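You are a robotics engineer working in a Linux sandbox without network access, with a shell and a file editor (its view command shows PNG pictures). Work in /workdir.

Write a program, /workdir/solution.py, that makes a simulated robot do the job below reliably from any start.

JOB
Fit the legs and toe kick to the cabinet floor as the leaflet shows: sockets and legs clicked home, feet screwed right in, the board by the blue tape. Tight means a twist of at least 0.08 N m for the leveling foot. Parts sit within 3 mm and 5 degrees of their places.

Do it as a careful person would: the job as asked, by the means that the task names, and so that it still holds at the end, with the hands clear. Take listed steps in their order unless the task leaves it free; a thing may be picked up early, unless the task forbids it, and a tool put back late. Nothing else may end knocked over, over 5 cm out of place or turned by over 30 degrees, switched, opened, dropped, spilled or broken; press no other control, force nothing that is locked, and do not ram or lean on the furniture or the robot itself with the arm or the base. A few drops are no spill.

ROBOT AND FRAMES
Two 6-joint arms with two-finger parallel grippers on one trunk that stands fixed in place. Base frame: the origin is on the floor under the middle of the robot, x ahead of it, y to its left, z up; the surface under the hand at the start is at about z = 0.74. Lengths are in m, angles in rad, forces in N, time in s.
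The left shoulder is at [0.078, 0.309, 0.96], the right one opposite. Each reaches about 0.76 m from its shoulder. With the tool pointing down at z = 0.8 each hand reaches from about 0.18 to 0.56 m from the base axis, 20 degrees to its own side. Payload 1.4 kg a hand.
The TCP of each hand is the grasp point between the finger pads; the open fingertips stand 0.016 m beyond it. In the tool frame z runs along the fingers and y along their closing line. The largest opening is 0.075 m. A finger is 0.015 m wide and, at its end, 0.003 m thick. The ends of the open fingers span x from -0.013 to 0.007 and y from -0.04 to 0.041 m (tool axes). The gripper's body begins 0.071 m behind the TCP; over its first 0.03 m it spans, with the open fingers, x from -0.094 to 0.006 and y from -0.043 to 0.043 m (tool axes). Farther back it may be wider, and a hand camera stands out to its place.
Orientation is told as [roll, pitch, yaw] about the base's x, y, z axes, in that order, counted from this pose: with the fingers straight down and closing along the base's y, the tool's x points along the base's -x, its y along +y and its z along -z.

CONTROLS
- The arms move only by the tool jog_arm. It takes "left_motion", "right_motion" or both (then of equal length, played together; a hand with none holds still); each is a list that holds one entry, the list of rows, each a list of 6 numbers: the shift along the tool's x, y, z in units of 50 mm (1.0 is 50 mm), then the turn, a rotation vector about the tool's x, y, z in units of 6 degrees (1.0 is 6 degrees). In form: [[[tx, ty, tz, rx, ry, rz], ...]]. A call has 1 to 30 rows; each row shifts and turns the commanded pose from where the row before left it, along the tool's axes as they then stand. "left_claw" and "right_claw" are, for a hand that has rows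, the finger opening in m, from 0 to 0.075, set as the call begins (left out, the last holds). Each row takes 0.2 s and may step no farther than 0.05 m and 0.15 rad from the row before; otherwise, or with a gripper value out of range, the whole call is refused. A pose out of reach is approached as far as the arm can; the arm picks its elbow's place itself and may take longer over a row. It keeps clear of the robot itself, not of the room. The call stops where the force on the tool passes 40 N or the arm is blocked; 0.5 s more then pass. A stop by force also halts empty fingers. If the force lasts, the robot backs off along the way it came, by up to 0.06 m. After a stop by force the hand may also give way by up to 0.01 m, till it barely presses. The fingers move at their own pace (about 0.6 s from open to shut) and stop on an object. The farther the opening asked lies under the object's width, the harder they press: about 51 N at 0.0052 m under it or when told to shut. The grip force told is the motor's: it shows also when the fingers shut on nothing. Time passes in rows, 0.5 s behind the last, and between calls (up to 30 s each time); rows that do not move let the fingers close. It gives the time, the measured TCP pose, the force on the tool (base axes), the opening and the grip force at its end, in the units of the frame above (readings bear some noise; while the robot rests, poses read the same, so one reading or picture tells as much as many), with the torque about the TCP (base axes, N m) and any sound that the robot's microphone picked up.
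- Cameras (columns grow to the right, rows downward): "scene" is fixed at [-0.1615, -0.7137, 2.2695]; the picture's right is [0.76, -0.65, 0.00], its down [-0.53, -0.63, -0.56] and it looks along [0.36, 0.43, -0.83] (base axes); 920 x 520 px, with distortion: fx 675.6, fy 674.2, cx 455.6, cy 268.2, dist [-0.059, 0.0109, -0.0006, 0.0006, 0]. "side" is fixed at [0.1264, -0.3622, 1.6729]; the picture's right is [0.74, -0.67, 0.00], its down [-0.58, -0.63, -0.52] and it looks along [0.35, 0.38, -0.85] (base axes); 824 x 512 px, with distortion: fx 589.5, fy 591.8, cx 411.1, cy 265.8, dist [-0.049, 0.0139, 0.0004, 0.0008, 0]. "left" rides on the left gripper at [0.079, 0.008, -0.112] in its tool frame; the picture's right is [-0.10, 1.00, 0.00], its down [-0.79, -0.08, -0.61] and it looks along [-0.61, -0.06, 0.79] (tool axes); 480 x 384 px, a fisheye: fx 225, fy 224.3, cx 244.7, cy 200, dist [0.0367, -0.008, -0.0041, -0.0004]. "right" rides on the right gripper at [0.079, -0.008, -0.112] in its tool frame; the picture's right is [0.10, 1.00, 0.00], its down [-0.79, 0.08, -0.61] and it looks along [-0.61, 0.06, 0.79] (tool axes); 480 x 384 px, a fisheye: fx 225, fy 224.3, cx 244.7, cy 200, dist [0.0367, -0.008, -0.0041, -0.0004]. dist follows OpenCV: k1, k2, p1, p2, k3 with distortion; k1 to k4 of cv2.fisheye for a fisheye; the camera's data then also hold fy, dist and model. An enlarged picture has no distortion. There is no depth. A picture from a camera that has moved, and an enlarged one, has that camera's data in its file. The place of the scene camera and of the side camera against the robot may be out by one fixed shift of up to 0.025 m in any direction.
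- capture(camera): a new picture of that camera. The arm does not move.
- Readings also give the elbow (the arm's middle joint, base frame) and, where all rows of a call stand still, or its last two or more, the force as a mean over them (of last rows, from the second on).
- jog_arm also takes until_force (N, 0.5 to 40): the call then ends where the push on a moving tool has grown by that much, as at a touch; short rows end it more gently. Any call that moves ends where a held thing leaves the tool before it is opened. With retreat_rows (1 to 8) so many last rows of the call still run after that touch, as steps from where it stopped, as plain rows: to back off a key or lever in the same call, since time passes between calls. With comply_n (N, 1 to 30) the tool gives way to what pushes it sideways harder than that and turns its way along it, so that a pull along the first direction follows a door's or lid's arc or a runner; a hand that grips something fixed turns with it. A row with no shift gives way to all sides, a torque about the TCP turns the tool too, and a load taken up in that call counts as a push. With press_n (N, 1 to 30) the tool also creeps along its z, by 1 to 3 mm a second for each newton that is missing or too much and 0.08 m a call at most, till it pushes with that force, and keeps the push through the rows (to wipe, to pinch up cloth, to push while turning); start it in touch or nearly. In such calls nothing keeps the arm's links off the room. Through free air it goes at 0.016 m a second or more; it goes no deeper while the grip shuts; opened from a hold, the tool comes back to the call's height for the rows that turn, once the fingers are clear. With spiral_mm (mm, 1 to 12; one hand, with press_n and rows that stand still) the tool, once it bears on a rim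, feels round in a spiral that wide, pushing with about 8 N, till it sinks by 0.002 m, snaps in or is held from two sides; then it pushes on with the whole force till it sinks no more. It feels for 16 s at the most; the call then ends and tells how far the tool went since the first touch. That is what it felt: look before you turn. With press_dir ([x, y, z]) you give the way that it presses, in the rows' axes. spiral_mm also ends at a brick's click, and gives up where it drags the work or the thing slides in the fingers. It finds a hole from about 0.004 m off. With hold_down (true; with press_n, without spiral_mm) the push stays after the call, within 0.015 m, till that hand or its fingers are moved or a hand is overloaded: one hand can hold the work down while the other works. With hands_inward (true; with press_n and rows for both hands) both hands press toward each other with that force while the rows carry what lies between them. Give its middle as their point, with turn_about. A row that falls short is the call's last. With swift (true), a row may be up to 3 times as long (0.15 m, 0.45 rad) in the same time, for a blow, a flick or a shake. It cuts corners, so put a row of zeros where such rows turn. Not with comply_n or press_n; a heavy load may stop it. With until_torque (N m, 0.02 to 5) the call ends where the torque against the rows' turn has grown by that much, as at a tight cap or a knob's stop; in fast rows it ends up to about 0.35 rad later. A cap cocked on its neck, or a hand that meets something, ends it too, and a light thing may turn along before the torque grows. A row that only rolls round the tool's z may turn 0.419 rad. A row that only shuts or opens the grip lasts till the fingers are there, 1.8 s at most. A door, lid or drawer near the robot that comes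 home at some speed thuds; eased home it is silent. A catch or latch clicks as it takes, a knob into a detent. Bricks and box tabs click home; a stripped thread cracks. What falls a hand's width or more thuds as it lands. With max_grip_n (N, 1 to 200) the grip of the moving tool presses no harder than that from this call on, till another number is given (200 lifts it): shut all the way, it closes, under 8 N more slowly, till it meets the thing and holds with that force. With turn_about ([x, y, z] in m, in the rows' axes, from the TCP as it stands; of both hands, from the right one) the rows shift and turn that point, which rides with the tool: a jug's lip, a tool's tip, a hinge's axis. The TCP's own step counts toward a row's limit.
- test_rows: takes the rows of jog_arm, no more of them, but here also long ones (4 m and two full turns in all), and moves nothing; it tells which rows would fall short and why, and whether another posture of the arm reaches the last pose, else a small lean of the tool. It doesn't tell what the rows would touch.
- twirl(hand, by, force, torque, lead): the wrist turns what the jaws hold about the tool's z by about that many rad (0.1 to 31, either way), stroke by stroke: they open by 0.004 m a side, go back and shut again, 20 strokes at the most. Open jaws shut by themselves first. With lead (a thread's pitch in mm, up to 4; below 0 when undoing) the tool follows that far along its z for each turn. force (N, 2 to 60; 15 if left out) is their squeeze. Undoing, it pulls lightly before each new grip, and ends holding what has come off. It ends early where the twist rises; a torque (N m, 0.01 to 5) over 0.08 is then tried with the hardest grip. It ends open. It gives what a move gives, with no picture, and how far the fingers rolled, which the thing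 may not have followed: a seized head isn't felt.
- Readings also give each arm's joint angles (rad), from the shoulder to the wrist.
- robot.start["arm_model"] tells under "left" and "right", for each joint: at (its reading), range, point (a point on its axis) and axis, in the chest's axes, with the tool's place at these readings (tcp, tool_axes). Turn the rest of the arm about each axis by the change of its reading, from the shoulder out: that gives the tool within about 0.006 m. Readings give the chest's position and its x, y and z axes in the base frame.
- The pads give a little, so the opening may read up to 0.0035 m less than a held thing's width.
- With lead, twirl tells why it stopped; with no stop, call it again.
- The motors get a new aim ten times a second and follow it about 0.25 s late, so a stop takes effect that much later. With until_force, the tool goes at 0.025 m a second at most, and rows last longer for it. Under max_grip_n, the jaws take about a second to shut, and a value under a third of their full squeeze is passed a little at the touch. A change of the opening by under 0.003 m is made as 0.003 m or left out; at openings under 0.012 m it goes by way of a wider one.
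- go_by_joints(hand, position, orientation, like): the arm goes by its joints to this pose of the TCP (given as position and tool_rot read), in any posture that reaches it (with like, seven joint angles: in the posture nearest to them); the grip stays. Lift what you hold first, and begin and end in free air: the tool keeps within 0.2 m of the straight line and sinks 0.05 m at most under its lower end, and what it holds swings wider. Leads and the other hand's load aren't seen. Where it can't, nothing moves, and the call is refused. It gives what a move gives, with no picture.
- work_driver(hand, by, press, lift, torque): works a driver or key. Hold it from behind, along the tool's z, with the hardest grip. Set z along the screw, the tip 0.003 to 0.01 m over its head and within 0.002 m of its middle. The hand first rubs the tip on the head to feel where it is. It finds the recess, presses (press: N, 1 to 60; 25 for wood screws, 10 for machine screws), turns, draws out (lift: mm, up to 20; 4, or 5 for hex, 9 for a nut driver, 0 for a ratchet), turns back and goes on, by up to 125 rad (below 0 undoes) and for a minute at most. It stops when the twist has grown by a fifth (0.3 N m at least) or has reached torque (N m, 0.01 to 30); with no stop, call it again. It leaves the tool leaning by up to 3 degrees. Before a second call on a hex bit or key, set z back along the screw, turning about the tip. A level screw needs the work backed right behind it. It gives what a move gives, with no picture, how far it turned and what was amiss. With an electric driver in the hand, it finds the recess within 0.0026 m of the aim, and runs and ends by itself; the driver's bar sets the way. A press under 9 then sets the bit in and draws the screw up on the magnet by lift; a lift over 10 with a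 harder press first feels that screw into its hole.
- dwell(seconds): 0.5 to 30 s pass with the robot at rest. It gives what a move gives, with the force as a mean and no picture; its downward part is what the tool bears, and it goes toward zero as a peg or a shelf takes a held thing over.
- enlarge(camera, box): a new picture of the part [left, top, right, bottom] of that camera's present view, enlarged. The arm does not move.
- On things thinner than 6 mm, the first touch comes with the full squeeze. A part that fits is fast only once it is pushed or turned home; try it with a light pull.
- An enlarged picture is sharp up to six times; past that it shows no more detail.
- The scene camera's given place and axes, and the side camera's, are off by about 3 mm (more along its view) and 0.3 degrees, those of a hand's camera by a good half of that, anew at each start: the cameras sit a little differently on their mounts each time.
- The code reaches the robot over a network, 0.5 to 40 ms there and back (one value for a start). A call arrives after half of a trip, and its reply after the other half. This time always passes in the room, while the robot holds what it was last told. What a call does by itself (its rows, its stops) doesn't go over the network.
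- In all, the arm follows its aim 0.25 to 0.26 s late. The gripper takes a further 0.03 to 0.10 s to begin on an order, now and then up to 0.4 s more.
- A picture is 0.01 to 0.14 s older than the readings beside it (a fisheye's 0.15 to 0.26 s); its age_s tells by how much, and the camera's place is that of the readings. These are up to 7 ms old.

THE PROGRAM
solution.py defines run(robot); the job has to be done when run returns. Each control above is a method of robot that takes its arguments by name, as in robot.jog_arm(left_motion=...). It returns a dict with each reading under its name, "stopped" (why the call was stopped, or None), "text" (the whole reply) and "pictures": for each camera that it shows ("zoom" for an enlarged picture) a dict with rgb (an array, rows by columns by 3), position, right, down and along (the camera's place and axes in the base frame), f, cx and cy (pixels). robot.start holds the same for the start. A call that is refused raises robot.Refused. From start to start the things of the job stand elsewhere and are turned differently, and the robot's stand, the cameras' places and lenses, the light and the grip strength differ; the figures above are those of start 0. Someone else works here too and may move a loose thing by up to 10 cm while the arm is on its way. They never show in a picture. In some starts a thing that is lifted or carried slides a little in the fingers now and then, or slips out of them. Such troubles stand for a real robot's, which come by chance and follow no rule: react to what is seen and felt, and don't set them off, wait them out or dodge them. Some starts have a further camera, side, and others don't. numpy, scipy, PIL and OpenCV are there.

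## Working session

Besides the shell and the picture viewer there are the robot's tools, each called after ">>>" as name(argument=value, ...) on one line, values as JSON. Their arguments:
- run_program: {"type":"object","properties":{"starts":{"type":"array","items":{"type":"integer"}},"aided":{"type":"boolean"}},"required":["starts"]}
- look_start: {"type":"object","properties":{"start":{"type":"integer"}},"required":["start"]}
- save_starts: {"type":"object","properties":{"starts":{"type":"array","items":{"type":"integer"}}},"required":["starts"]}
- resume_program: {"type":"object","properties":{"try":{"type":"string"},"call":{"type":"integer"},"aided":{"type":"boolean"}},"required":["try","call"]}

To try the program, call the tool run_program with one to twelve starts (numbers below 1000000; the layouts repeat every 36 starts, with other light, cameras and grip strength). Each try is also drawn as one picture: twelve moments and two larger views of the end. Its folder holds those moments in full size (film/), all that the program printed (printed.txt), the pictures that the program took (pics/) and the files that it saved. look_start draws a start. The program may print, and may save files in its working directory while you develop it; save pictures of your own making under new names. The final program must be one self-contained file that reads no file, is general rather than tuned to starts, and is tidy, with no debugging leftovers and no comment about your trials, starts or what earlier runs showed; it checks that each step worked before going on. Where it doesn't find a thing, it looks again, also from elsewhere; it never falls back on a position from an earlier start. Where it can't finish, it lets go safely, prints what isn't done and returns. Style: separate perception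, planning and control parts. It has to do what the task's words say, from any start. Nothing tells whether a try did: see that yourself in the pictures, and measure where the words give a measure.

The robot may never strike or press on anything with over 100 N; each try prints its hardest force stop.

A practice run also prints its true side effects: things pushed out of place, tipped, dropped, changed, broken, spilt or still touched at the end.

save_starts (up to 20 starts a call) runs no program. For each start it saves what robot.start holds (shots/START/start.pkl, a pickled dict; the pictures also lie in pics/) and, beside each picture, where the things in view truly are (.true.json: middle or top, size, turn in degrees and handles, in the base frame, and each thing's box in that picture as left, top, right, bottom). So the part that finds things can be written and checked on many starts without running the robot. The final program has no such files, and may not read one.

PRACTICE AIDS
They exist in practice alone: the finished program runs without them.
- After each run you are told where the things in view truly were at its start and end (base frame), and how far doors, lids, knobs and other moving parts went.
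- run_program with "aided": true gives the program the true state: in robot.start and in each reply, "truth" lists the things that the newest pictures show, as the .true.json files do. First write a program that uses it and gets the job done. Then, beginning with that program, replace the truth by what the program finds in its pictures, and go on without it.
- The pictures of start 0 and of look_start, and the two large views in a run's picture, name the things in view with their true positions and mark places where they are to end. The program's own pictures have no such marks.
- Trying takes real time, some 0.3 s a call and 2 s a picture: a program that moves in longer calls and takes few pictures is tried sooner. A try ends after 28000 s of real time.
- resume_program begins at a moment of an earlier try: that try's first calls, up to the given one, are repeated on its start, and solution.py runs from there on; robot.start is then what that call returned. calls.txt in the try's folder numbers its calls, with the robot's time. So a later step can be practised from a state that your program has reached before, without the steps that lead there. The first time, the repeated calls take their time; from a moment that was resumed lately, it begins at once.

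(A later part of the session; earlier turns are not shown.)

```bash
cd /workdir && cat src/f_fit.py
```

```text
DIP = 7 * MM  # fine moves end with this much of a descent
FULL_TURN = 2 * np.pi * THREAD_LENGTH / THREAD_PITCH  # takes a foot to the end of its thread
FREE_RUN, SURELY_TIGHT = FULL_TURN - 45 * DEG, FULL_TURN + 90 * DEG
TIGHT = 0.08  # N m
BOARD_WEIGHT = 3.0
RUNNING_PUSH, TIGHTENING_PUSH = 5.0, 13.0  # these raise the friction of the socket, against which a foot is turned


class Fitter:
    """The hands' skills. Each checks its result and raises Setback if that is amiss."""

    def __init__(self, world, planner, scout):
        self.world, self.planner, self.scout = world, planner, scout

    # ---------------------------------------------------------------- taking and leaving

    def over(self, arm, tool, thing):
        """The tool's pose, raised until the fingertips clear the top of the thing."""
        top = apply(thing.pose, thing.shape.corners)[:, 2].max()
        return self.planner.above(arm, tool, max(HOVER, top + 28 * MM - tool[2, 3]))

    def rise_from(self, arm, thing):
        """Lift the open fingers clear of a thing."""
        top = apply(thing.pose, thing.shape.corners)[:, 2].max()
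        arm.steer(self.planner.way_up(arm, max(HOVER, top + 28 * MM - arm.pose[2, 3])), step=7 * MM)

    def close_in(self, arm, thing, grasp, opening, measure, alone=True):
        """Bring the open fingers round a thing, measuring it anew on the way. They stay over whatever their tips touch."""
        planned, raised = thing.middle, 0.0
        self.scout.go(arm, arm.linkage.read_joints(self.over(arm, thing.pose @ grasp, thing)), opening, alone)
        for count in range(7):
            measure(count > 0)
            goal = shift(0, 0, raised) @ thing.pose @ grasp
            if np.linalg.norm(thing.middle - planned) > 25 * MM or arm.linkage.slack(arm.linkage.read_joints(goal)) < -0.05:
                raise Setback(f"the {thing.shape.name} is not where the hand can take it")
            if np.linalg.norm(place_of(goal) - place_of(arm.pose)) < (1.5 + 0.3 * count) * MM:
                break
            stopped = arm.steer(goal, 6 * MM, DIP, until_force=10)
            short = arm.pose[2, 3] - goal[2, 3]
            if stopped or short > 2.5 * MM and arm.read_pose[2, 3] - arm.aim[2, 3] > 4.5 * MM:
                raised += max(short, 0) + 1 * MM
                if raised > 7.5 * MM:
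                    raise Setback(f"something is in the fingers' way to the {thing.shape.name}")
        arm.tare()

    def seize(self, move):
        """Close the fingers on a loose thing; returns the opening with which they came."""
        arm, thing = move.arm, move.thing
        opening = self.planner.roomy_costs(arm, (thing.pose @ move.grasp)[None], move.width, HOVER, [thing])[1][0]
        self.close_in(arm, thing, move.grasp, opening, lambda again: self.scout.sight(arm, thing, again))
        arm.grip()
        self.world.loose.remove(thing)
        arm.load = Load(thing, inverse(arm.pose) @ thing.pose, move.width)
        arm.load.seat[1, 3] -= apply(arm.load.seat, thing.shape.middle)[1]
        return opening

    def take(self, move):
        arm, thing, opening = move.arm, move.thing, self.seize(move)
        if not arm.holds(move.width) or arm.steer(self.planner.above(arm, arm.pose, HOVER), 8 * MM, until_force=14):
            self.world.lose(thing)
            self.let_go(arm, opening)
            raise Setback(f"the {thing.shape.name} did not come up with the hand")
        self.check_hold(arm)
        if not self.scout.sight_load(arm, 0.0):
            raise Setback(f"the {thing.shape.name} in the hand can't be made out")
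        aside = np.clip(apply(arm.load.seat, thing.shape.middle)[1], -2 * MM, 2 * MM)
        arm.linkage.errors[12] -= aside / 2
        arm.load.seat[1, 3] -= aside / 2

    @staticmethod
    def check_hold(arm):
        if not arm.holds(arm.load.width):
            raise Setback(f"the {arm.load.thing.shape.name} slipped out of the hand")

    def let_go(self, arm, opening):
        """Open the fingers and lift them clear of what they held."""
        thing = arm.load.thing
        arm.relax()
        thing.pose, arm.load = arm.pose @ arm.load.seat, None
        arm.play([], claw=opening, rest=4)
        self.rise_from(arm, thing)

    def carry(self, arm, goal, rise, pressed=False):
        """Bring the load over its goal; returns the goal as spun for the arm, and the opening to let go with."""
        goal, opening = self.planner.spin_for(arm, goal, rise, pressed)
        self.scout.go(arm, arm.linkage.read_joints(shift(0, 0, rise) @ goal @ inverse(arm.load.seat)))
        self.check_hold(arm)
        return goal, opening

    def set_down(self, arm, goal):
        """Stand or lay the load on the panel."""
        thing = arm.load.thing
        goal, opening = self.carry(arm, goal, 22 * MM)
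        seen_level = inverse(self.world.panel.pose)
        goal = self.scout.sight_panel(arm, arm.view()).pose @ seen_level @ goal
        if thing.shape is not BOARD:
            self.scout.sight_load(arm, 0.2)
        goal = spun_like(goal, thing.pose) if thing.shape.round else goal
        for height in (9 * MM, 5 * MM):
            arm.steer(shift(0, 0, height) @ goal @ inverse(arm.load.seat), 6 * MM, DIP)
        arm.tare()
        arm.steer(shift(0, 0, -2.5 * MM) @ goal @ inverse(arm.load.seat), step=1.5 * MM, until_force=3.5)
        self.let_go(arm, opening)
        self.world.loose.append(thing)
        if thing.shape is not BOARD:
            self.scout.sight(arm, thing)

    def back_off(self, arm):
        """Lift a hand out from among the parts."""
        arm.relax()
        if self.planner.clearance(arm, arm.joints[None], arm.width, load=arm.load)[0] < 15 * MM:
            if not arm.load and 5 * MM < arm.width < 60 * MM:
                arm.play([], claw=arm.width + 12 * MM, rest=4)
            arm.steer(self.planner.way_up(arm, 45 * MM), step=6 * MM, until_force=20)

    def put_aside(self, arm):
        """Set the load down wherever the hand can."""
        self.set_down(arm, self.planner.resting_place(arm))

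    def lower_and_let_go(self, arm):
        """As a last resort, lower the load straight down until it rests on something, and leave it there."""
        arm.tare()
        bottom = apply(arm.pose @ arm.load.seat, arm.load.thing.shape.corners)[:, 2].min()
        arm.steer(shift(0, 0, TABLE_Z - bottom) @ arm.pose, step=2 * MM, until_force=4)
        self.let_go(arm, opening_for(arm.load.width))

    def rake(self, thing, arm, tool, draw):
        """Hook a part that is too far to grasp and draw it nearer, without the push from above that would tip it."""
        self.close_in(arm, thing, inverse(thing.pose) @ tool, 0.0, lambda again: self.scout.sight(arm, thing, again))
        start = shift(0, 0, 1 * MM) @ arm.pose
        for share in (0.08, 0.2, 0.5, 1):
            if arm.steer(shift(*share * draw) @ start, step=4 * MM, until_force=12):
                break
        thing.pose = shift(*place_of(arm.pose) - place_of(start)) @ thing.pose
        self.world.lose(thing)
        self.unhook(arm, draw)

    def unhook(self, arm, draw):
        arm.relax()
        arm.steer(self.planner.above(arm, shift(*-6 * MM * unit(draw)) @ arm.pose, 40 * MM), step=6 * MM)

    def pull_panel(self, arm, tool, draw):
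        """Hook the panel's far edge with the shut fingertips, and draw the panel a little nearer."""
        panel = self.world.panel
        hook = inverse(panel.pose) @ tool
        self.scout.go(arm, arm.linkage.read_joints(self.planner.above(arm, tool, 25 * MM)), 0.0)
        for height in (14 * MM, 9 * MM):
            self.scout.sight_panel(arm, arm.view())
            arm.steer(self.planner.above(arm, panel.pose @ hook, height), step=6 * MM, until_force=8)
        arm.tare()
        arm.steer(panel.pose @ hook, step=1.5 * MM, until_force=3)
        shares = np.linspace(0, 1, 12)[:, None]
        poses, push = shift(*(shares * (draw + 7 * MM * unit(draw))).T) @ arm.pose, 6 * unit(draw) - 2.5 * UP
        arm.bear(poses, np.minimum(4 * shares, 1) * push, FINGERTIP, [arm.lag] * len(poses), until_force=22)
        self.unhook(arm, draw)
        self.world.move_panel(shift(*draw) @ panel.pose)
        self.scout.check_panel()

    # ---------------------------------------------------------------- putting parts in

    def line_up(self, arm, gauge):
        """Steer the load to just over the mouth of its place, as the gauge shows it; returns its home."""
        load, shape = arm.load, arm.load.thing.shape
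        for count in range(10):
            self.check_hold(arm)
            home = gauge()
            home = spun_like(home, load.thing.pose) if shape.round else home
            misses = apply(inverse(home) @ load.thing.pose, TIPS.get(shape, np.zeros((1, 3))))
            misses[:, :2] -= TIPS.get(shape, np.zeros((1, 3)))[:, :2]
            gap, aside = misses[:, 2].min() - DEPTH[shape], np.linalg.norm(misses[:, :2], axis=1).max()
            askew = np.linalg.norm(rotation_vector(load.thing.pose @ inverse(home)))
            near = (0.45 + 0.2 * count + 0.8 * (shape is BOARD)) * MM
            if count and gap < 8 * MM and aside < near and askew < (1.2 + 0.2 * count) * DEG:
                break
            if askew > 5 * DEG and np.isinf(self.planner.pose_costs(arm, (home @ inverse(load.seat))[None], load.width, 0, reserve=0)[0]):
                raise Setback(f"the {shape.name} has shifted in the hand")
            wanted = home @ shift(0, 0, DEPTH[shape] + (4.5 if count else 6.5) * MM)
            if askew < 0.7 * DEG and shape is not BOARD:
                wanted[:3, :3] = load.thing.pose[:3, :3]
            arm.steer(wanted @ inverse(load.seat), 4 * MM, DIP, until_force=9)
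        return home

    def slide_in(self, arm, gauge, rest=0.0):
        """Slide the load into the mouth of its place and on toward its rest height.

        Returns the plunge and its depth at which the load is to rest, or None twice if the load does not enter.
        """
        load, shape = arm.load, arm.load.thing.shape
        for _ in range(2):
            home = self.line_up(arm, gauge)
            height = apply(inverse(home) @ load.thing.pose, TIPS.get(shape, np.zeros((1, 3))))[:, 2].mean()
            plunge, mouth = Plunge(arm, place_of(load.seat) * (shape is not BOARD), -home[:3, 2]), height - DEPTH[shape]
            plunge.go(mouth + 8 * MM)
            if plunge.depth < mouth + 5 * MM:
                plunge.wiggle(5, 2.5 * MM)
                plunge.go(mouth + 9 * MM)
            self.check_hold(arm)
            if plunge.depth > mouth + 5 * MM:
                plunge.go(height - rest + 1 * MM, until_force=7)
                return plunge, height - rest
            plunge.go(mouth - 9 * MM)
        return None, None

    @staticmethod
    def press_home(plunge, force, done):
        """Press until done; in between, let the hand give way to whatever wedges the load."""
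        for attempt in range(3):
            if not done():
                if attempt:
                    plunge.arm.relax()
                    plunge.start = shift(*-plunge.depth * plunge.down) @ plunge.arm.pose
                    plunge.wiggle(min(force, 12), 1.5 * MM)
                plunge.press(force + 3 * attempt, done)

    def present(self, arm, hole):
        """Bring the load over its place and see how it now sits in the hand; returns the opening to let go with.

        A leg is measured on the way, over the bare panel, for its end is lost against a dark socket.
        """
        shape = arm.load.thing.shape
        home, rise = self.world.home(shape, hole), DEPTH[shape] + 18 * MM
        if shape is LEG:
            inward = 70 * MM * unit((place_of(self.world.panel.pose) - place_of(home)) * [1, 1, 0])
            goal = self.planner.spin_for(arm, home, rise, True)[0]
            joints = arm.linkage.read_joints(shift(*inward + rise * UP) @ goal @ inverse(arm.load.seat))
            if arm.linkage.slack(joints) > SLACK / 2:
                self.scout.go(arm, joints)
                self.check_hold(arm)
                self.scout.sight_load(arm, 0.18)
        opening = self.carry(arm, home, rise, shape in CLICKING)[1]
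        if shape is not LEG:
            self.scout.sight_load(arm, 0.22)
        return opening

    def insert(self, arm, hole, lean):
        """Slide the load into its place and press it home; what takes it may lean by so many degrees."""
        shape, clicks = arm.load.thing.shape, arm.clicks
        rest = THREAD_LENGTH if shape is FOOT else 0.0
        for _ in range(2):
            opening = self.present(arm, hole)
            plunge, bottom = self.slide_in(arm, lambda: self.scout.gauge(arm, hole, lean), rest)
            if plunge:
                break
        else:
            raise Setback(f"the {shape.name} would not go into its place")
        if shape in CLICKING:
            self.press_home(plunge, 32, lambda: arm.clicks > clicks)
        else:
            plunge.press(5)
            self.press_home(plunge, 7, lambda: plunge.depth > bottom - 2 * MM)
        unheard = shape in CLICKING and arm.clicks <= clicks
        self.leave(arm, hole, opening, rest, -np.inf if unheard else 3.5 * MM, arm.clicks > clicks)

    def press_again(self, move, hole):
        """Grip a part that stands in its place without having clicked, and press it home."""
        arm, opening = move.arm, self.seize(move)
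        self.check_hold(arm)
        clicks = arm.clicks
        self.press_home(Plunge(arm, place_of(arm.load.seat)), 32, lambda: arm.clicks > clicks)
        self.leave(arm, hole, opening, 0.0, (3.5 if arm.clicks > clicks else 1.5) * MM, arm.clicks > clicks)

    def leave(self, arm, hole, opening, rest, tolerance, clicked):
        """Let go of a part in its place, and see that it stands within the tolerance of its rest height."""
        thing, shape, home = arm.load.thing, arm.load.thing.shape, clicked
        self.let_go(arm, opening)
        thing.pose = self.world.home(shape, hole) @ shift(0, 0, rest)
        self.world.fitted[shape, hole] = thing
        try:
            height = self.scout.height_of_fitted(arm, shape, hole, rise=2.5 if clicked else 5)
            home = clicked if height is None else height < rest + tolerance
        finally:
            if not home:
                self.world.unfit(shape, hole)
        if not home:
            raise Setback(f"the {shape.name} did not go right home")

    # ---------------------------------------------------------------- the board

    def follow_panel(self, arm, board):
        """From above the board shows poorly, so a hand finds its way to it by the panel."""
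        local = inverse(self.world.panel.pose) @ board.pose
        self.scout.match_panel(arm, arm.view())
        board.pose = self.world.panel.pose @ local

    def draw_board(self, board, squeeze):
        """Lift the board out of its stand by both ends, and stand it on the table nearer to the panel."""
        (pincher, pinch), (presser, touch) = self.planner.end_holds(board)
        back = -np.sign(pinch[0, 3])  # along the board, toward the end that is pressed on
        self.close_in(presser, board, shift(back * 9 * MM) @ touch, 0.0, lambda again: self.follow_panel(presser, board))
        self.close_in(pincher, board, pinch, BOARD_OPENING, lambda again: self.follow_panel(pincher, board), alone=False)
        pincher.grip(30)
        back, draw = back * board.pose[:3, 0], self.planner.board_shift(board)
        presser.steer(shift(*-9 * MM * back) @ presser.pose, step=3 * MM)
        clamp, rise, half = Clamp({presser: -back, pincher: back}), 28 * MM * UP, BOARD_WEIGHT / 2
        try:
            for offset, lift in ((np.zeros(3), 0), (rise / 2, half), (rise, half), (rise + draw, half)):
                clamp.go(offset, squeeze, lift)
                if pincher.width < 9 * MM or clamp.closure > 35 * MM:
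                    raise Setback("the fingers slid off the board's ends")
            board.pose = shift(*draw) @ board.pose
        finally:
            clamp.go(np.r_[clamp.offset[:2], -2 * MM], squeeze, -0.5)
            clamp.go(clamp.offset, 0, max_grip_n=5)
            pincher.play([], claw=BOARD_OPENING, rest=4)
            presser.steer(shift(*12 * MM * back) @ presser.pose, step=4 * MM)
            for arm in (presser, pincher):
                self.rise_from(arm, board)

    def take_board(self, move, pinch):
        """Pinch the board lightly, so that it swings into line with the fingers, and only then grip it hard and lift it.

        Returns False if its stand keeps it from swinging, or wedges it.
        """
        arm, board = move.arm, move.thing
        self.close_in(arm, board, pinch, BOARD_OPENING, lambda again: self.follow_panel(arm, board))
        arm.grip(25)
        if arm.width < move.width + 1.5 * MM:
            arm.relax()
            arm.grip()
            arm.relax()
        height = arm.pose[2, 3]
        if arm.width < move.width + 0.4 * MM:
            arm.steer(self.planner.way_up(arm, 36 * MM), step=3 * MM, until_force=22)
        if arm.pose[2, 3] < height + 22 * MM:
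            arm.relax()
            arm.play([], claw=BOARD_OPENING, rest=4)
            self.rise_from(arm, board)
            return False
        self.world.loose.remove(board)
        arm.load = Load(board, inverse(move.grasp), move.width)
        self.check_hold(arm)
        if abs(move.grasp[0, 3]) > 20 * MM:  # off its middle, the board may have tipped in the fingers
            self.scout.gauge_held_board(arm, anew=True)
        return True

    def insert_board(self, arm):
        """Slide the board down into both channels; it arrives with its foot swung away from the legs."""
        arrival = self.planner.board_lean(arm) @ shift(0, 9 * MM, 0) @ turn("x", 7 * DEG)
        self.carry(arm, self.world.home(BOARD, None) @ arrival, DEPTH[BOARD] + 25 * MM)
        self.scout.gauge_held_board(arm, anew=True)
        lean, nudge = self.planner.board_lean(arm), Nudge(arm)
        plunge, bottom = self.slide_in(arm, lambda: self.scout.gauge_held_board(arm) @ lean)
        if not plunge:
            raise Setback("the board would not go into the clips")
        plunge.press(8)
        if plunge.depth < bottom - 4 * MM:
            self.press_home(plunge, 14, lambda: plunge.depth > bottom - 4 * MM)
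        arm.relax()
        self.leave_board(nudge)

    def stand_board(self, nudge, along):
        """Stand the board on the floors of its channels, so far along from their middle.

        A clip has play on its socket, and tips over under the board unless its ring has been drawn out against the socket.
        """
        arm = nudge.arm
        arm.steer(shift(0, 0, 3 * MM) @ arm.pose, step=2 * MM)
        home = self.scout.gauge_held_board(arm)
        _, aside, height = apply(inverse(home) @ arm.load.thing.pose, TIPS[BOARD]).T
        if np.abs(aside).max() > 6 * MM or height.max() > 10 * MM:
            raise Setback("the board is not in its channels")
        outward, home = home[:3, 1], home @ shift(along, 0, 0) @ turn("x", -1 * DEG)
        nudge.to(home @ shift(0, 0, 2.5 * MM))
        for height, down in ((2.5, 0), (1, 0), (-1, 6)):
            nudge.to(home @ shift(0, 1.6 * MM, height * MM), 2.5 * outward - down * UP)
        nudge.rest(-BOARD_WEIGHT * UP)

    def square_clips(self, touches, push):
        """Stroke the clips' rings down onto their flanges while pushing them out against their sockets."""
        places = {}
        for (arm, hole), touch in touches.items():
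            over = self.world.home(CLIP, hole) @ shift(0, -15 * MM, 12 * MM) @ touch
            self.scout.go(arm, arm.linkage.read_joints(over), 0.0, alone=len(touches) == 1)
            for back in (8 * MM, 5 * MM):
                self.scout.sight_panel(arm, arm.view())
                arm.steer(self.world.home(CLIP, hole) @ shift(0, -back, 0) @ touch, 5 * MM, DIP)
            arm.tare()
            places[arm] = self.world.home(CLIP, hole) @ touch
        outward = self.world.panel.pose[:3, 1]
        for depths, down in (([0, 0], 0), (np.linspace(0, 5.6, 6), 0.5), (np.linspace(5.6, 8, 3), 0.5)):
            for arm, place in places.items():
                poses = shift(0, 0, -np.array(depths) * MM) @ place
                arm.bear(poses, [push * (outward - down * UP)] * len(poses), FINGERTIP, [arm.lag] * len(poses))
        for arm in places:
            poses = [shift(*-back * MM * outward - 1 * MM * UP) @ arm.pose for back in (3, 6, 10, 15)]
            arm.bear(poses, np.zeros((len(poses), 3)), FINGERTIP, [arm.lag] * len(poses))
        for arm in places:
            arm.steer(self.planner.above(arm, shift(*-8 * MM * outward) @ arm.pose, 20 * MM), step=6 * MM)

    def regrip_board(self, arm, load):
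        arm.steer(self.world.home(BOARD, None) @ inverse(load.seat), step=2 * MM)
        arm.grip(18)
        arm.grip()
        self.world.loose.remove(load.thing)
        arm.load = load
        self.check_hold(arm)

    def leave_board(self, nudge):
        """Stand the board in the middle of its channels and let go of it; grip it again for as long as it is off the middle."""
        arm, load, along = nudge.arm, nudge.arm.load, 0.0
        for count in range(5):
            if count:
                self.regrip_board(arm, load)
            self.stand_board(nudge, along)
            arm.play([], claw=LEAVING_OPENING, rest=10)
            arm.load = None
            self.world.loose.append(load.thing)
            miss = self.scout.gauge_left_board(arm, load.thing)
            if miss is None or abs(miss[0]) < (1.0 + 0.2 * count) * MM:
                break
            along = np.clip(along - 0.6 * miss[0], -3 * MM, 3 * MM)
        self.rise_from(arm, load.thing)
        self.right_board(load.thing)

    def right_board(self, board):
        """Square the clips under the board for as long as it leans in them."""
        miss = self.scout.inspect_board(board)
        for push in (3.0, 2.5, 4.0, None):
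            if miss is None or abs(miss[0]) > 2.5 * MM or abs(miss[2]) > 6 * MM:
                break
            if np.linalg.norm(miss[:3]) < 2.6 * MM and np.linalg.norm(miss[3:]) < 3.5 * DEG:
                self.world.loose.remove(board)
                self.world.fitted[BOARD, None] = board
                return
            for touches in self.planner.ring_touches() if push else ():
                self.square_clips(touches, push)
            miss = self.scout.inspect_board(board) if push else None
        raise Setback("the board does not stand straight in its clips")

    # ---------------------------------------------------------------- screwing

    def foot_height(self, arm, hole):
        height = self.scout.height_of_fitted(arm, FOOT, hole)
        if height is None:
            raise Setback("the foot to be screwed in can't be made out")
        return height

    def stroke(self, crank, hole, steps, push):
        def counted():
            for step in steps:
                self.world.turned[hole] += step
                yield step

        crank.stroke(counted(), push)

    def watch_crank(self, crank, hole):
        """Check that the open hand is still round the foot's home, and that the foot sinks as it should."""
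        height = self.foot_height(crank.arm, hole)
        if np.linalg.norm(crank.miss(self.world.home(FOOT, hole))[:2]) > 4 * MM:
            raise Setback("the hand has strayed from the foot")
        if abs(height - crank.height) > 3.2 * MM:
            self.world.turned[hole] = np.clip(FULL_TURN * (1 - (height - 1 * MM) / THREAD_LENGTH), 0, FREE_RUN)
            self.world.tight.discard(hole)
            raise Setback("the foot does not follow its thread")

    def screw(self, hole):
        """Screw a foot in until it is tight."""
        foot, turned = self.world.fitted[FOOT, hole], self.world.turned
        height = THREAD_LENGTH * max(1 - turned[hole] / FULL_TURN, 0)
        foot.pose = self.world.home(FOOT, hole) @ shift(0, 0, THREAD_LENGTH / 2)
        arm, grasp, sweep = self.planner.stroke(foot)
        foot.pose = self.world.home(FOOT, hole) @ shift(0, 0, height)
        self.close_in(arm, foot, grasp, opening_for(FOOT_WIDTH), lambda again: self.foot_height(arm, hole))
        crank = Crank(arm, self.world.home(FOOT, hole), grasp, sweep, height)
        crank.rehearse(lambda: self.scout.sight_panel(arm, arm.view()) and self.world.home(FOOT, hole))
        while turned[hole] < FREE_RUN - 1 * DEG:
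            self.stroke(crank, hole, [min(sweep, FREE_RUN - turned[hole])], RUNNING_PUSH)
            self.watch_crank(crank, hole)
        (self.tighten_with_clip if hole in CLIP_HOLES else self.tighten)(crank, hole)
        self.watch_crank(crank, hole)
        self.world.screwed.add(hole)
        self.rise_from(arm, foot)

    def tighten(self, crank, hole):
        """Turn a foot on past the end of its thread, where its leg turns along, and press harder until the twist is enough."""
        push = TIGHTENING_PUSH
        while hole not in self.world.tight:
            if push > 2 * TIGHTENING_PUSH:
                raise Setback("the foot does not come tight")
            self.stroke(crank, hole, np.array([0.8, 0.1, 0.1]) * crank.sweep, push)
            if self.world.turned[hole] > SURELY_TIGHT:
                push += 4
                if crank.added_twist > TIGHT:
                    self.world.tight.add(hole)

    def tighten_with_clip(self, crank, hole):
        """Turn a foot on in small steps until it is tight, while the other hand's camera watches the clip on its leg.

        A clip that is taken past its home is taken on round, for turning back would loosen the foot.
        """
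        channel, span, world = apply(self.world.home(CLIP, hole), CLIP_CHANNEL.middle), 24 * DEG, self.world
        seen = []  # the clip's turn, and the foot's

        def next_step():
            """How far to turn on; None if the clip is hidden where it matters."""
            yaw = self.scout.clip_turn(watcher, hole)
            if yaw is None:
                far = hole in world.tight and seen and seen[-1][0] % (2 * np.pi) + seen[-1][1] - world.turned[hole] > 2 * span
                return span if far else None
            seen.append((yaw, world.turned[hole]))
            yaws = np.array(seen)[:, 0]
            followed = wrap(np.median(yaws[:5]) - yaws[-2:])
            if followed.min() > 2.5 * DEG or crank.added_twist > TIGHT * (1.2 if followed[-1] > 1 * DEG else 1.8):
                world.tight.add(hole)
            if hole not in world.tight:
                return (0.2 if followed[-1] > 2.5 * DEG else 1.5 if followed[-1] > 1 * DEG else 3.2) * DEG
            left = yaw % (2 * np.pi)
            return 0.0 if abs(yaw) < 4.5 * DEG else max(left - 14 * DEG, 0.7 * left)

        def steps():
            room = span
            while room > 1 * DEG and (step := next_step()):
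                yield min(room, step)
                room -= step

        for first in np.array([0, 0.5, 1, 0.25, 0.75]) * (crank.sweep - span):
            crank.swing(first + span)
            swept = crank.arm.body()
            crank.swing(first)
            watcher = self.scout.post_watcher(crank.arm, channel, 0.38, 50 * DEG, swept)
            for _ in range(25):
                step = next_step()
                if step == 0:
                    return
                if step is None:
                    break
                self.stroke(crank, hole, steps(), TIGHTENING_PUSH)
        raise Setback("the clip does not come round to its place")
```

```bash
cd /workdir && cat src/g_job.py src/d_act.py
```

```text
# ======================================================================================
# The job
# ======================================================================================


class Job:
    """Takes the leaflet's steps in their order, and goes on after a setback."""

    TRIES = 8

    def __init__(self, robot):
        self.world = World()
        self.arms = [Arm(robot, side) for side in ("left", "right")]
        self.planner = Planner(self.world, self.arms)
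        self.scout = Scout(self.world, self.arms, self.planner)
        self.fitter = Fitter(self.world, self.planner, self.scout)

    @property
    def holder(self):
        return next((arm for arm in self.arms if arm.load), None)

    # ---------------------------------------------------------------- the steps

    def prepare(self, attempt):
        self.scout.learn_arms()
        self.scout.survey()

    def make_room(self, attempt, board=None):
        """Draw the panel nearer where its far side is at the end of the arms' reach, or the board needs the room."""
        pull = None if attempt else self.planner.panel_pull(board)
        if pull:
            self.fitter.pull_panel(*pull)

    def bring(self, shape, hole, attempt):
        """Make one move toward having a part of that shape in its place."""
        if self.world.last_seen is not None or not self.world.at_hand(shape):
            self.scout.look_into(shape, hole)
            self.scout.find_missing()
        for thing in self.world.at_hand(shape):
            self.scout.learn_ends(thing)
        things = [thing for thing in self.world.at_hand(shape) if thing.ends_known]
        if not things:
            raise Setback(f"no {shape.name} is at hand")
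        self.world.move_panel(level(self.world.panel.pose, PANEL_Z))
        home = self.world.home(shape, hole)
        in_place = [thing for thing in things if np.linalg.norm((thing.middle - place_of(home))[:2]) < 30 * MM]
        on_panel = [thing for thing in things if self.world.support(thing.middle) == PANEL_Z]
        moves = (self.planner.next_move(choice, home, attempt) for choice in (in_place, on_panel, things) if choice)
        move = next(filter(None, moves), None)
        if move is None:
            self.fitter.rake(*self.planner.rake(things))
        elif move.final and shape in CLICKING and attempt % 3 < 2 and move.thing.sunk_into(home):
            self.fitter.press_again(move, hole)
        else:
            self.fitter.take(move)
            if move.final:
                self.fitter.insert(move.arm, hole, 1.2 if attempt or shape is FOOT else 0.5)
            else:
                self.fitter.set_down(move.arm, move.goal)

    def fit(self, shape, hole, attempt):
        for _ in range(8):
            if (shape, hole) not in self.world.fitted:
                self.bring(shape, hole, attempt)
        if (shape, hole) not in self.world.fitted:
            raise Setback(f"no {shape.name} could be brought to its place")
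        if shape is FOOT:
            self.fitter.screw(hole)

    def take_board(self, attempt):
        """Take the board; one that no hand can take from its stand is first drawn nearer."""
        for drawn in (False, True):
            board = self.scout.find_board(touched=drawn or attempt > 0)
            plan = self.planner.board_move(board)
            if plan and self.fitter.take_board(*plan):
                return
            if not drawn:
                self.make_room(0, board)
                self.fitter.draw_board(self.scout.find_board(touched=attempt > 0), 10 + attempt)
        raise Setback("the board could not be taken")

    def fit_board(self, attempt):
        """Take the board and put it in; one that is in hand from an earlier try is taken anew only now and then."""
        if attempt % 4 == 3 and self.holder:
            self.fitter.put_aside(self.holder)
        if not self.holder:
            self.take_board(attempt)
        self.fitter.insert_board(self.holder)

    # ---------------------------------------------------------------- their order

    def undone(self):
        """The parts that are not yet home, in the leaflet's order; within one kind, the far places come first."""
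        def reach(hole):
            return min(np.linalg.norm(place_of(self.world.home(BOARD, hole)) - arm.linkage.base) for arm in self.arms)

        return [(shape, hole) for shape, holes in PLACES.items()
                for hole in (sorted(holes, key=reach, reverse=True) if self.world.panel else holes)
                if (shape, hole) not in self.world.fitted or shape is FOOT and hole not in self.world.screwed]

    def recover(self):
        """Free the hands after a setback, and find again what has gone astray."""
        for arm in self.arms:
            if arm.load and arm.width < arm.load.width and not arm.holds(arm.load.width):
                self.world.last_seen, arm.load = place_of(arm.pose), None
            self.fitter.back_off(arm)
            if arm.stalls > 2 and not arm.load:
                arm.unwind(PARKED)
        if self.world.panel:
            self.scout.check_panel()
        for arm in self.arms:
            if arm.load and arm.load.thing.shape is not BOARD:
                self.fitter.put_aside(arm)

    def persist(self, step, *args):
        """Try a step until it works; returns whether it did."""
        for attempt in range(self.TRIES):
            try:
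                if attempt:
                    self.recover()
                step(*args, attempt)
                return True
            except (Setback, ValueError) as setback:
                print(f"Setback: {setback}.")
        return False

    def work(self):
        for _ in range(2 * len(self.undone())):
            if any(arm.pops for arm in self.arms):
                self.persist(lambda attempt: self.scout.check_clicked())
            if not self.undone():
                return
            shape, hole = self.undone()[0]
            if not (self.persist(self.fit_board) if shape is BOARD else self.persist(self.fit, shape, hole)):
                return

    def withdraw(self, attempt):
        """Bring the hands clear of the work, after setting down what they hold."""
        for arm in self.arms:
            if arm.load:
                self.fitter.back_off(arm)
                self.fitter.put_aside(arm)
            self.fitter.back_off(arm)
            self.scout.park(arm)

    def give_up(self):
        for arm in self.arms:
            with suppress(Setback):
                if arm.load:
                    self.fitter.lower_and_let_go(arm)
                self.fitter.back_off(arm)

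    def report(self):
        for shape, hole in self.undone():
            print(f"Not done: the {shape.name}" + (f" at the {hole} hole." if hole else "."))
        if not self.undone():
            print("Done: the sockets, clips, legs, feet and the board are fitted.")


def run(robot):
    job = Job(robot)
    if job.persist(job.prepare) and job.persist(job.make_room):
        job.work()
    if not job.persist(job.withdraw):
        job.give_up()
    job.report()


# ======================================================================================
# Control
# ======================================================================================


def jog(ways, **options):
    """Send the motors' aim of one arm, or of both at once, through poses. Returns why it stopped early, if it did."""
    for arm, poses in ways.items():
        steps = inverse(np.array([arm.aim, *poses[:-1]])) @ np.array(poses)
        rows = np.c_[place_of(steps) / (50 * MM), rotation_vector(steps) / (6 * DEG)]
        options[f"{arm.side}_motion"] = [rows.round(6).tolist()]
    reply = next(iter(ways)).call("jog_arm", **options)
    for arm, poses in ways.items():
        arm.note(reply)
        arm.aim = arm.read_pose if reply["stopped"] else poses[-1]
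    return reply["stopped"]


class Arm:
    """Moves one arm and reads its senses. aim is the pose that its motors were last told."""

    def __init__(self, robot, side):
        self.robot, self.side, self.linkage = robot, side, Linkage(side)
        self.load, self.clicks, self.pops, self.stalls = None, 0, 0, 0
        self.note(robot.start)
        self.aim, self.lag, self.bend = self.read_pose, np.zeros(6), np.zeros(6)
        picture = robot.capture(camera=side)["pictures"][side]
        self.mount = inverse(self.read_pose) @ picture_pose(picture)
        self.lens = View(picture, self.linkage, self.mount, self.width)

    def call(self, control, **arguments):
        try:
            return getattr(self.robot, control)(**arguments)
        except self.robot.Refused as refusal:
            raise Setback(f"the robot refused a call ({refusal})") from refusal

    def note(self, reply):
        def reading(name):
            return reply.get(f"{self.side}_{name}")

        self.read_pose = shift(*reading("position"))
        self.read_pose[:3, :3] = Rotation.from_euler("xyz", reading("tool_rot")).as_matrix() @ FINGERS_DOWN[:3, :3]
        self.force, self.torque = np.array(reading("mean force") or reading("force")), np.array(reading("wrist_torque"))
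        self.width, self.joints = reading("width"), self.linkage.backward(self.read_pose)
        snaps, pops = (str(reply.get("heard")).count(sound) for sound in ("snap", "pop"))
        self.clicks, self.pops = self.clicks + snaps - pops, self.pops + pops

    @property
    def pose(self):
        return self.linkage.true_pose(self.joints - self.bend)

    def play(self, poses, claw=None, rest=2, **options):
        """Send the motors' aim through these poses, a row each. Returns why it stopped early, if it did."""
        corners = [self.aim, *map(self.linkage.within_reach, poses)]
        poses = [pose for start, end in zip(corners, corners[1:]) for pose in between(start, end, 45 * MM, 0.145)] or [self.aim]
        poses += poses[-1:] * rest
        if claw is not None:
            options[f"{self.side}_claw"] = float(np.clip(claw, 0, WIDEST))
        for first in range(0, len(poses), 30):
            if stopped := jog({self: poses[first:first + 30]}, **options):
                return stopped
        return None

    def glide(self, aim, step=12 * MM, **options):
        """Take the motors' aim straight to a new one."""
        return self.play(between(self.aim, aim, step, 5 * step), **options)

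    def reading_at(self, pose):
        return self.linkage.forward(self.linkage.read_joints(pose))

    def steer(self, pose, step=12 * MM, dip=0.0, **options):
        """Move by as much as the tool is off the pose, whatever lies between the motors' aim and their reading.

        With a dip the tool comes down from at least that far above, so that the joints' friction has the same sense each time.
        """
        aim = moved(self.aim, twist_between(self.read_pose, self.reading_at(pose)))
        if not dip:
            return self.glide(aim, step, **options)
        above = shift(0, 0, max(dip, self.aim[2, 3] - aim[2, 3] - 3 * MM)) @ aim
        return self.play(between(self.aim, above, step, 5 * step) + between(above, aim, step, 5 * step), **options)

    def tare(self):
        """Take note of the motors' lag while the tool touches nothing. A great one means that the robot has given up the aim."""
        if np.linalg.norm(place_of(self.aim) - place_of(self.read_pose)) > 10 * MM:
            self.aim = self.read_pose
        self.lag = twist_between(self.read_pose, self.aim)

    def aim_for(self, pose, push, point, lag):
        """The aim with which the hand is at a pose while it pushes with a point of its tool frame.

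        It leads by as much as the joints give; the push is cut down where the wrist has no room for that.
        """
        linkage = self.linkage
        joints = linkage.read_joints(pose)
        torques = linkage.torques(joints, push, point)
        torques *= np.clip((linkage.room(joints, torques) / (linkage.MOTOR_GIVE * np.abs(torques) + 1e-9))[3:].min(), 0, 1)
        self.bend = linkage.LINK_GIVE * torques
        return moved(linkage.forward(joints + linkage.MOTOR_GIVE * torques + self.bend), lag)

    def bear(self, poses, pushes, point, lags, **options):
        """Lead the hand through poses while it pushes with a point of its tool frame."""
        aims = [self.aim_for(pose, push, point, lag) for pose, push, lag in zip(poses, pushes, lags)]
        return self.play(between(self.aim, aims[0], (3 + np.linalg.norm(pushes[0]) / 5) * MM, 4 * DEG) + aims[1:], **options)

    def relax(self):
        """Take the push off whatever the hand bears on."""
        for _ in range(2):
            aim, self.bend = moved(self.linkage.forward(self.joints - self.bend), self.lag), np.zeros(6)
            self.glide(aim, step=8 * MM, rest=0)

    def grip(self, force=200):
        self.play([], claw=0.0, rest=4, max_grip_n=force)

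    def holds(self, width):
        return -4.5 * MM < self.width - width < 3 * MM

    def body(self):
        """The arm as things that may stand in the other camera's way."""
        links = link_balls(self.linkage, self.joints)[0]
        return [Thing(HAND, self.pose)] + [Thing(LINK, shift(*centre)) for centre in links]

    def travel(self, way, gaps, claw=None):
        """Follow a row of joint angles, slowly where the gaps are small. Returns whether the tool got to its end."""
        self.tare()
        poses = self.linkage.forward(way)
        twists = twist_between(poses[:-1], poses[1:])
        lengths = np.maximum(np.linalg.norm(twists[:, :3], axis=1), 0.25 * np.linalg.norm(twists[:, 3:], axis=1))
        rows = np.r_[0, np.cumsum(lengths / np.clip(0.8 * np.minimum(gaps[:-1], gaps[1:]), 8 * MM, 30 * MM))]
        marks = np.linspace(0, rows[-1], 2 + int(rows[-1]))[1:]
        poses = self.linkage.forward(np.stack([np.interp(marks, rows, angles) for angles in way.T], -1))
        roomy = np.minimum(np.interp(marks, rows, gaps), 35 * MM).argmax()  # before that, something may be between the fingers
        first = roomy if claw is not None and claw < self.width - 3 * MM else 0
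        stopped = first and self.play(poses[:first], rest=0) or self.play(poses[first:], claw)
        self.stalls = 0 if np.linalg.norm(place_of(poses[-1]) - place_of(self.read_pose)) < 15 * MM else self.stalls + 1
        if stopped:
            raise Setback(f"the {self.side} arm did not get through ({stopped})")
        return not self.stalls

    def unwind(self, joints):
        """Go by the joints to a posture, for an arm that no longer follows its rows."""
        pose, self.stalls = self.linkage.forward(joints), 0
        angles = Rotation.from_matrix((pose @ inverse(FINGERS_DOWN))[:3, :3]).as_euler("xyz")
        self.note(self.call("go_by_joints", hand=self.side, position=place_of(pose).tolist(), orientation=angles.tolist(),
                            like=np.insert(joints, 2, 0).tolist()))
        self.aim = self.read_pose

    def view(self, point=None, radius=0.0):
        """The whole picture of the hand's camera, or an enlarged one round a point."""
        if point is None:
            return View(self.call("capture", camera=self.side)["pictures"][self.side], self.linkage, self.mount, self.width)
        local = apply(inverse(self.linkage.camera_pose(self.joints, self.mount)), point)
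        half = np.clip(radius * self.lens.focal[0] / np.linalg.norm(local), 30, 150)
        middle = np.clip(self.lens.pixels_of(local), half, self.lens.size - half)
        box = [int(round(side)) for side in (*(middle - half), *(middle + half))]
        return View(self.call("enlarge", camera=self.side, box=box)["pictures"]["zoom"], self.linkage, self.mount, self.width)


class Plunge:
    """A hand's straight way down from where it is. It pushes with a point that is given in its tool frame."""

    def __init__(self, arm, point, down=-UP):
        arm.tare()
        self.arm, self.point, self.down, self.start = arm, point, down, arm.pose

    @property
    def depth(self):
        return (apply(self.arm.pose, self.point) - apply(self.start, self.point)) @ self.down

    def go(self, depth, force=0.0, asides=np.zeros((1, 3)), **options):
        """Go to a depth and push on from there; shifts to the side come with the push that it takes to slide."""
        poses = shift(*(depth * self.down + asides).T) @ self.start
        return self.arm.bear(poses, force * (self.down + asides / (6 * MM)), self.point, [self.arm.lag] * len(poses), **options)

    def press(self, force, done=lambda: False):
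        """Raise the push step by step, to that force or until it is done."""
        for push in np.minimum(np.arange(5, force + 10, 5), force):
            if done() or self.go(self.depth, push):
                return

    def wiggle(self, force, radius):
        """Circle under a push, so that a part that bears on a rim or is wedged finds its way in."""
        share = np.linspace(0, 1, 22)[:, None]
        asides = radius * np.sin(np.pi * share) ** 0.7 * np.c_[np.cos(5 * np.pi * share), np.sin(5 * np.pi * share), 0 * share]
        self.go(self.depth, force, asides)
        self.go(self.depth, force)


class Nudge:
    """A hand's small and exact moves with a load, which allow for the sag and the friction of each joint."""

    TRIALS = np.array([0.5, 0.6, 0.8, 1.6, 1.6, 1.6]) * DEG * np.array(list(itertools.product((-1, 1), repeat=6)))

    def __init__(self, arm):
        """Learn both from a move of all joints to and fro in free air, in the senses that swing the load least."""
        linkage, corners = arm.linkage, apply(arm.load.seat, arm.load.thing.shape.corners)
        middle, lags = linkage.backward(arm.aim), []
        swings = apply(linkage.forward(middle + self.TRIALS), corners) - apply(arm.aim, corners)
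        trial = self.TRIALS[np.linalg.norm(swings, axis=2).max(1).argmin()]
        for sense in (1, -1, 0):
            arm.glide(linkage.forward(middle + sense * trial), step=3 * MM, rest=3)
            lags.append(linkage.backward(arm.aim) - arm.joints)
        self.arm, self.sag, self.friction = arm, (lags[0] + lags[1]) / 2, np.abs(lags[0] - lags[1]) / 2

    def to(self, goal, push=np.zeros(3)):
        """Bring the load to a pose, where it is to push so with its origin."""
        arm, linkage = self.arm, self.arm.linkage
        joints = linkage.read_joints(goal @ inverse(arm.load.seat))
        torques = linkage.torques(joints, push, place_of(arm.load.seat))
        arm.bend = linkage.LINK_GIVE * torques
        senses = np.clip((joints + arm.bend - arm.joints) / (0.03 * DEG), -1, 1)
        arm.glide(linkage.forward(joints + self.sag + self.friction * senses + linkage.MOTOR_GIVE * torques + arm.bend), step=3 * MM)

    def rest(self, push=np.zeros(3)):
        """Leave the hand where it is with just that push, and with no strain that its joints' friction would not hold."""
        arm, linkage = self.arm, self.arm.linkage
        torques, arm.bend = linkage.torques(arm.joints, push, place_of(arm.load.seat)), np.zeros(6)
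        arm.glide(linkage.forward(arm.joints + self.sag + linkage.MOTOR_GIVE * torques), step=3 * MM)


class Clamp:
    """Both hands, holding the board by its ends. Each presses toward the other in its own direction."""

    def __init__(self, inwards):
        for arm in inwards:
            arm.tare()
        self.inwards, self.starts, self.state = inwards, {arm: arm.pose for arm in inwards}, np.zeros(5)

    @property
    def offset(self):
        return self.state[:3]

    @property
    def closure(self):
        """By how much the hands have come nearer to each other."""
        return sum((apply(arm.pose, FINGERTIP) - apply(self.starts[arm], FINGERTIP)) @ inward for arm, inward in self.inwards.items())

    def go(self, offset, squeeze, lift=0.0, **options):
        """Shift both hands by an offset from their start, and press with these forces."""
        state = np.r_[offset, squeeze, lift]
        count = int(np.clip(np.abs((state - self.state) / [5 * MM, 5 * MM, 2 * MM, 2, 1]).max(), 4, 28))
        states, self.state = [*np.linspace(self.state, state, count + 1)[1:], state, state], state

        def aim(arm, inward, state):
            pose = shift(*state[:3]) @ self.starts[arm]
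            return arm.linkage.within_reach(arm.aim_for(pose, state[3] * inward + state[4] * UP, FINGERTIP, arm.lag))

        if jog({arm: [aim(arm, inward, state) for state in states] for arm, inward in self.inwards.items()}, **options):
            raise Setback("the hands were stopped while they held the board")


class Crank:
    """A hand's clockwise swing round the axis of a foot's home, which is true to its camera's view at a few angles."""

    def __init__(self, arm, home, grasp, sweep, height):
        arm.tare()
        self.arm, self.home, self.grasp, self.sweep = arm, home, grasp, sweep
        self.point = apply(inverse(grasp), FOOT_GRIP * UP)
        self.angle, self.height, self.push, self.twists = 0.0, height, 0.0, [0.05]
        self.marks = np.linspace(0, sweep, 2 + int(sweep / (45 * DEG)))
        self.lags = np.tile(arm.lag, (len(self.marks), 1))

    def tool(self, home, angle, height):
        return home @ shift(0, 0, height) @ turn("z", -angle) @ self.grasp

    def swing(self, angle, height=None, **options):
        """Swing to an angle, and to the grasp on a foot that stands that high over its home."""
        count, height = 2 + int(abs(angle - self.angle) / (8 * DEG)), self.height if height is None else height
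        angles, heights = np.linspace((self.angle, self.height), (angle, height), count).T
        lags = np.stack([np.interp(angles, self.marks, column) for column in self.lags.T], -1)
        self.angle, self.height = angle, height
        if self.arm.bear(self.tool(self.home, angles, heights), [-self.push * UP] * count, self.point, lags, **options):
            raise Setback("the hand was stopped while it turned a foot")

    def miss(self, home):
        """The twist by which the hand is off its place round a home that its camera shows there."""
        return twist_between(self.arm.read_pose, self.arm.reading_at(self.tool(home, self.angle, self.height)))

    def rehearse(self, see_home):
        """Swing with open fingers, and learn at each mark how the aim must differ from the plan."""
        for gain, index in itertools.product((1.0, 0.5), np.roll(range(len(self.marks)), -1)):
            self.swing(self.marks[index])
            self.lags[slice(index, None) if index and gain == 1 else index] += gain * self.miss(see_home())

    def stroke(self, steps, push):
        """Grip the foot, turn it by each of the steps under a push, let go and swing back. Notes the twist after each step."""
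        first = self.angle
        self.arm.grip(12 + 1.5 * push)
        if not self.arm.holds(FOOT_WIDTH):
            raise Setback("the fingers missed the foot")
        self.push = push
        for step in steps:
            self.swing(self.angle + step, max(self.height - step * THREAD_PITCH / (2 * np.pi), 0), rest=0)
            self.twists.append(self.arm.torque[2])
        self.push = 0.0
        self.swing(self.angle - Linkage.MOTOR_GIVE[5] * max(self.twists[-1] - 0.08, 0), rest=0)
        self.swing(self.angle, claw=opening_for(FOOT_WIDTH), rest=2)
        self.swing(first)

    @property
    def added_twist(self):
        """By how much the twist has lately stood over that of the free run."""
        return np.mean(self.twists[-2:]) - np.percentile(self.twists, 30)
```

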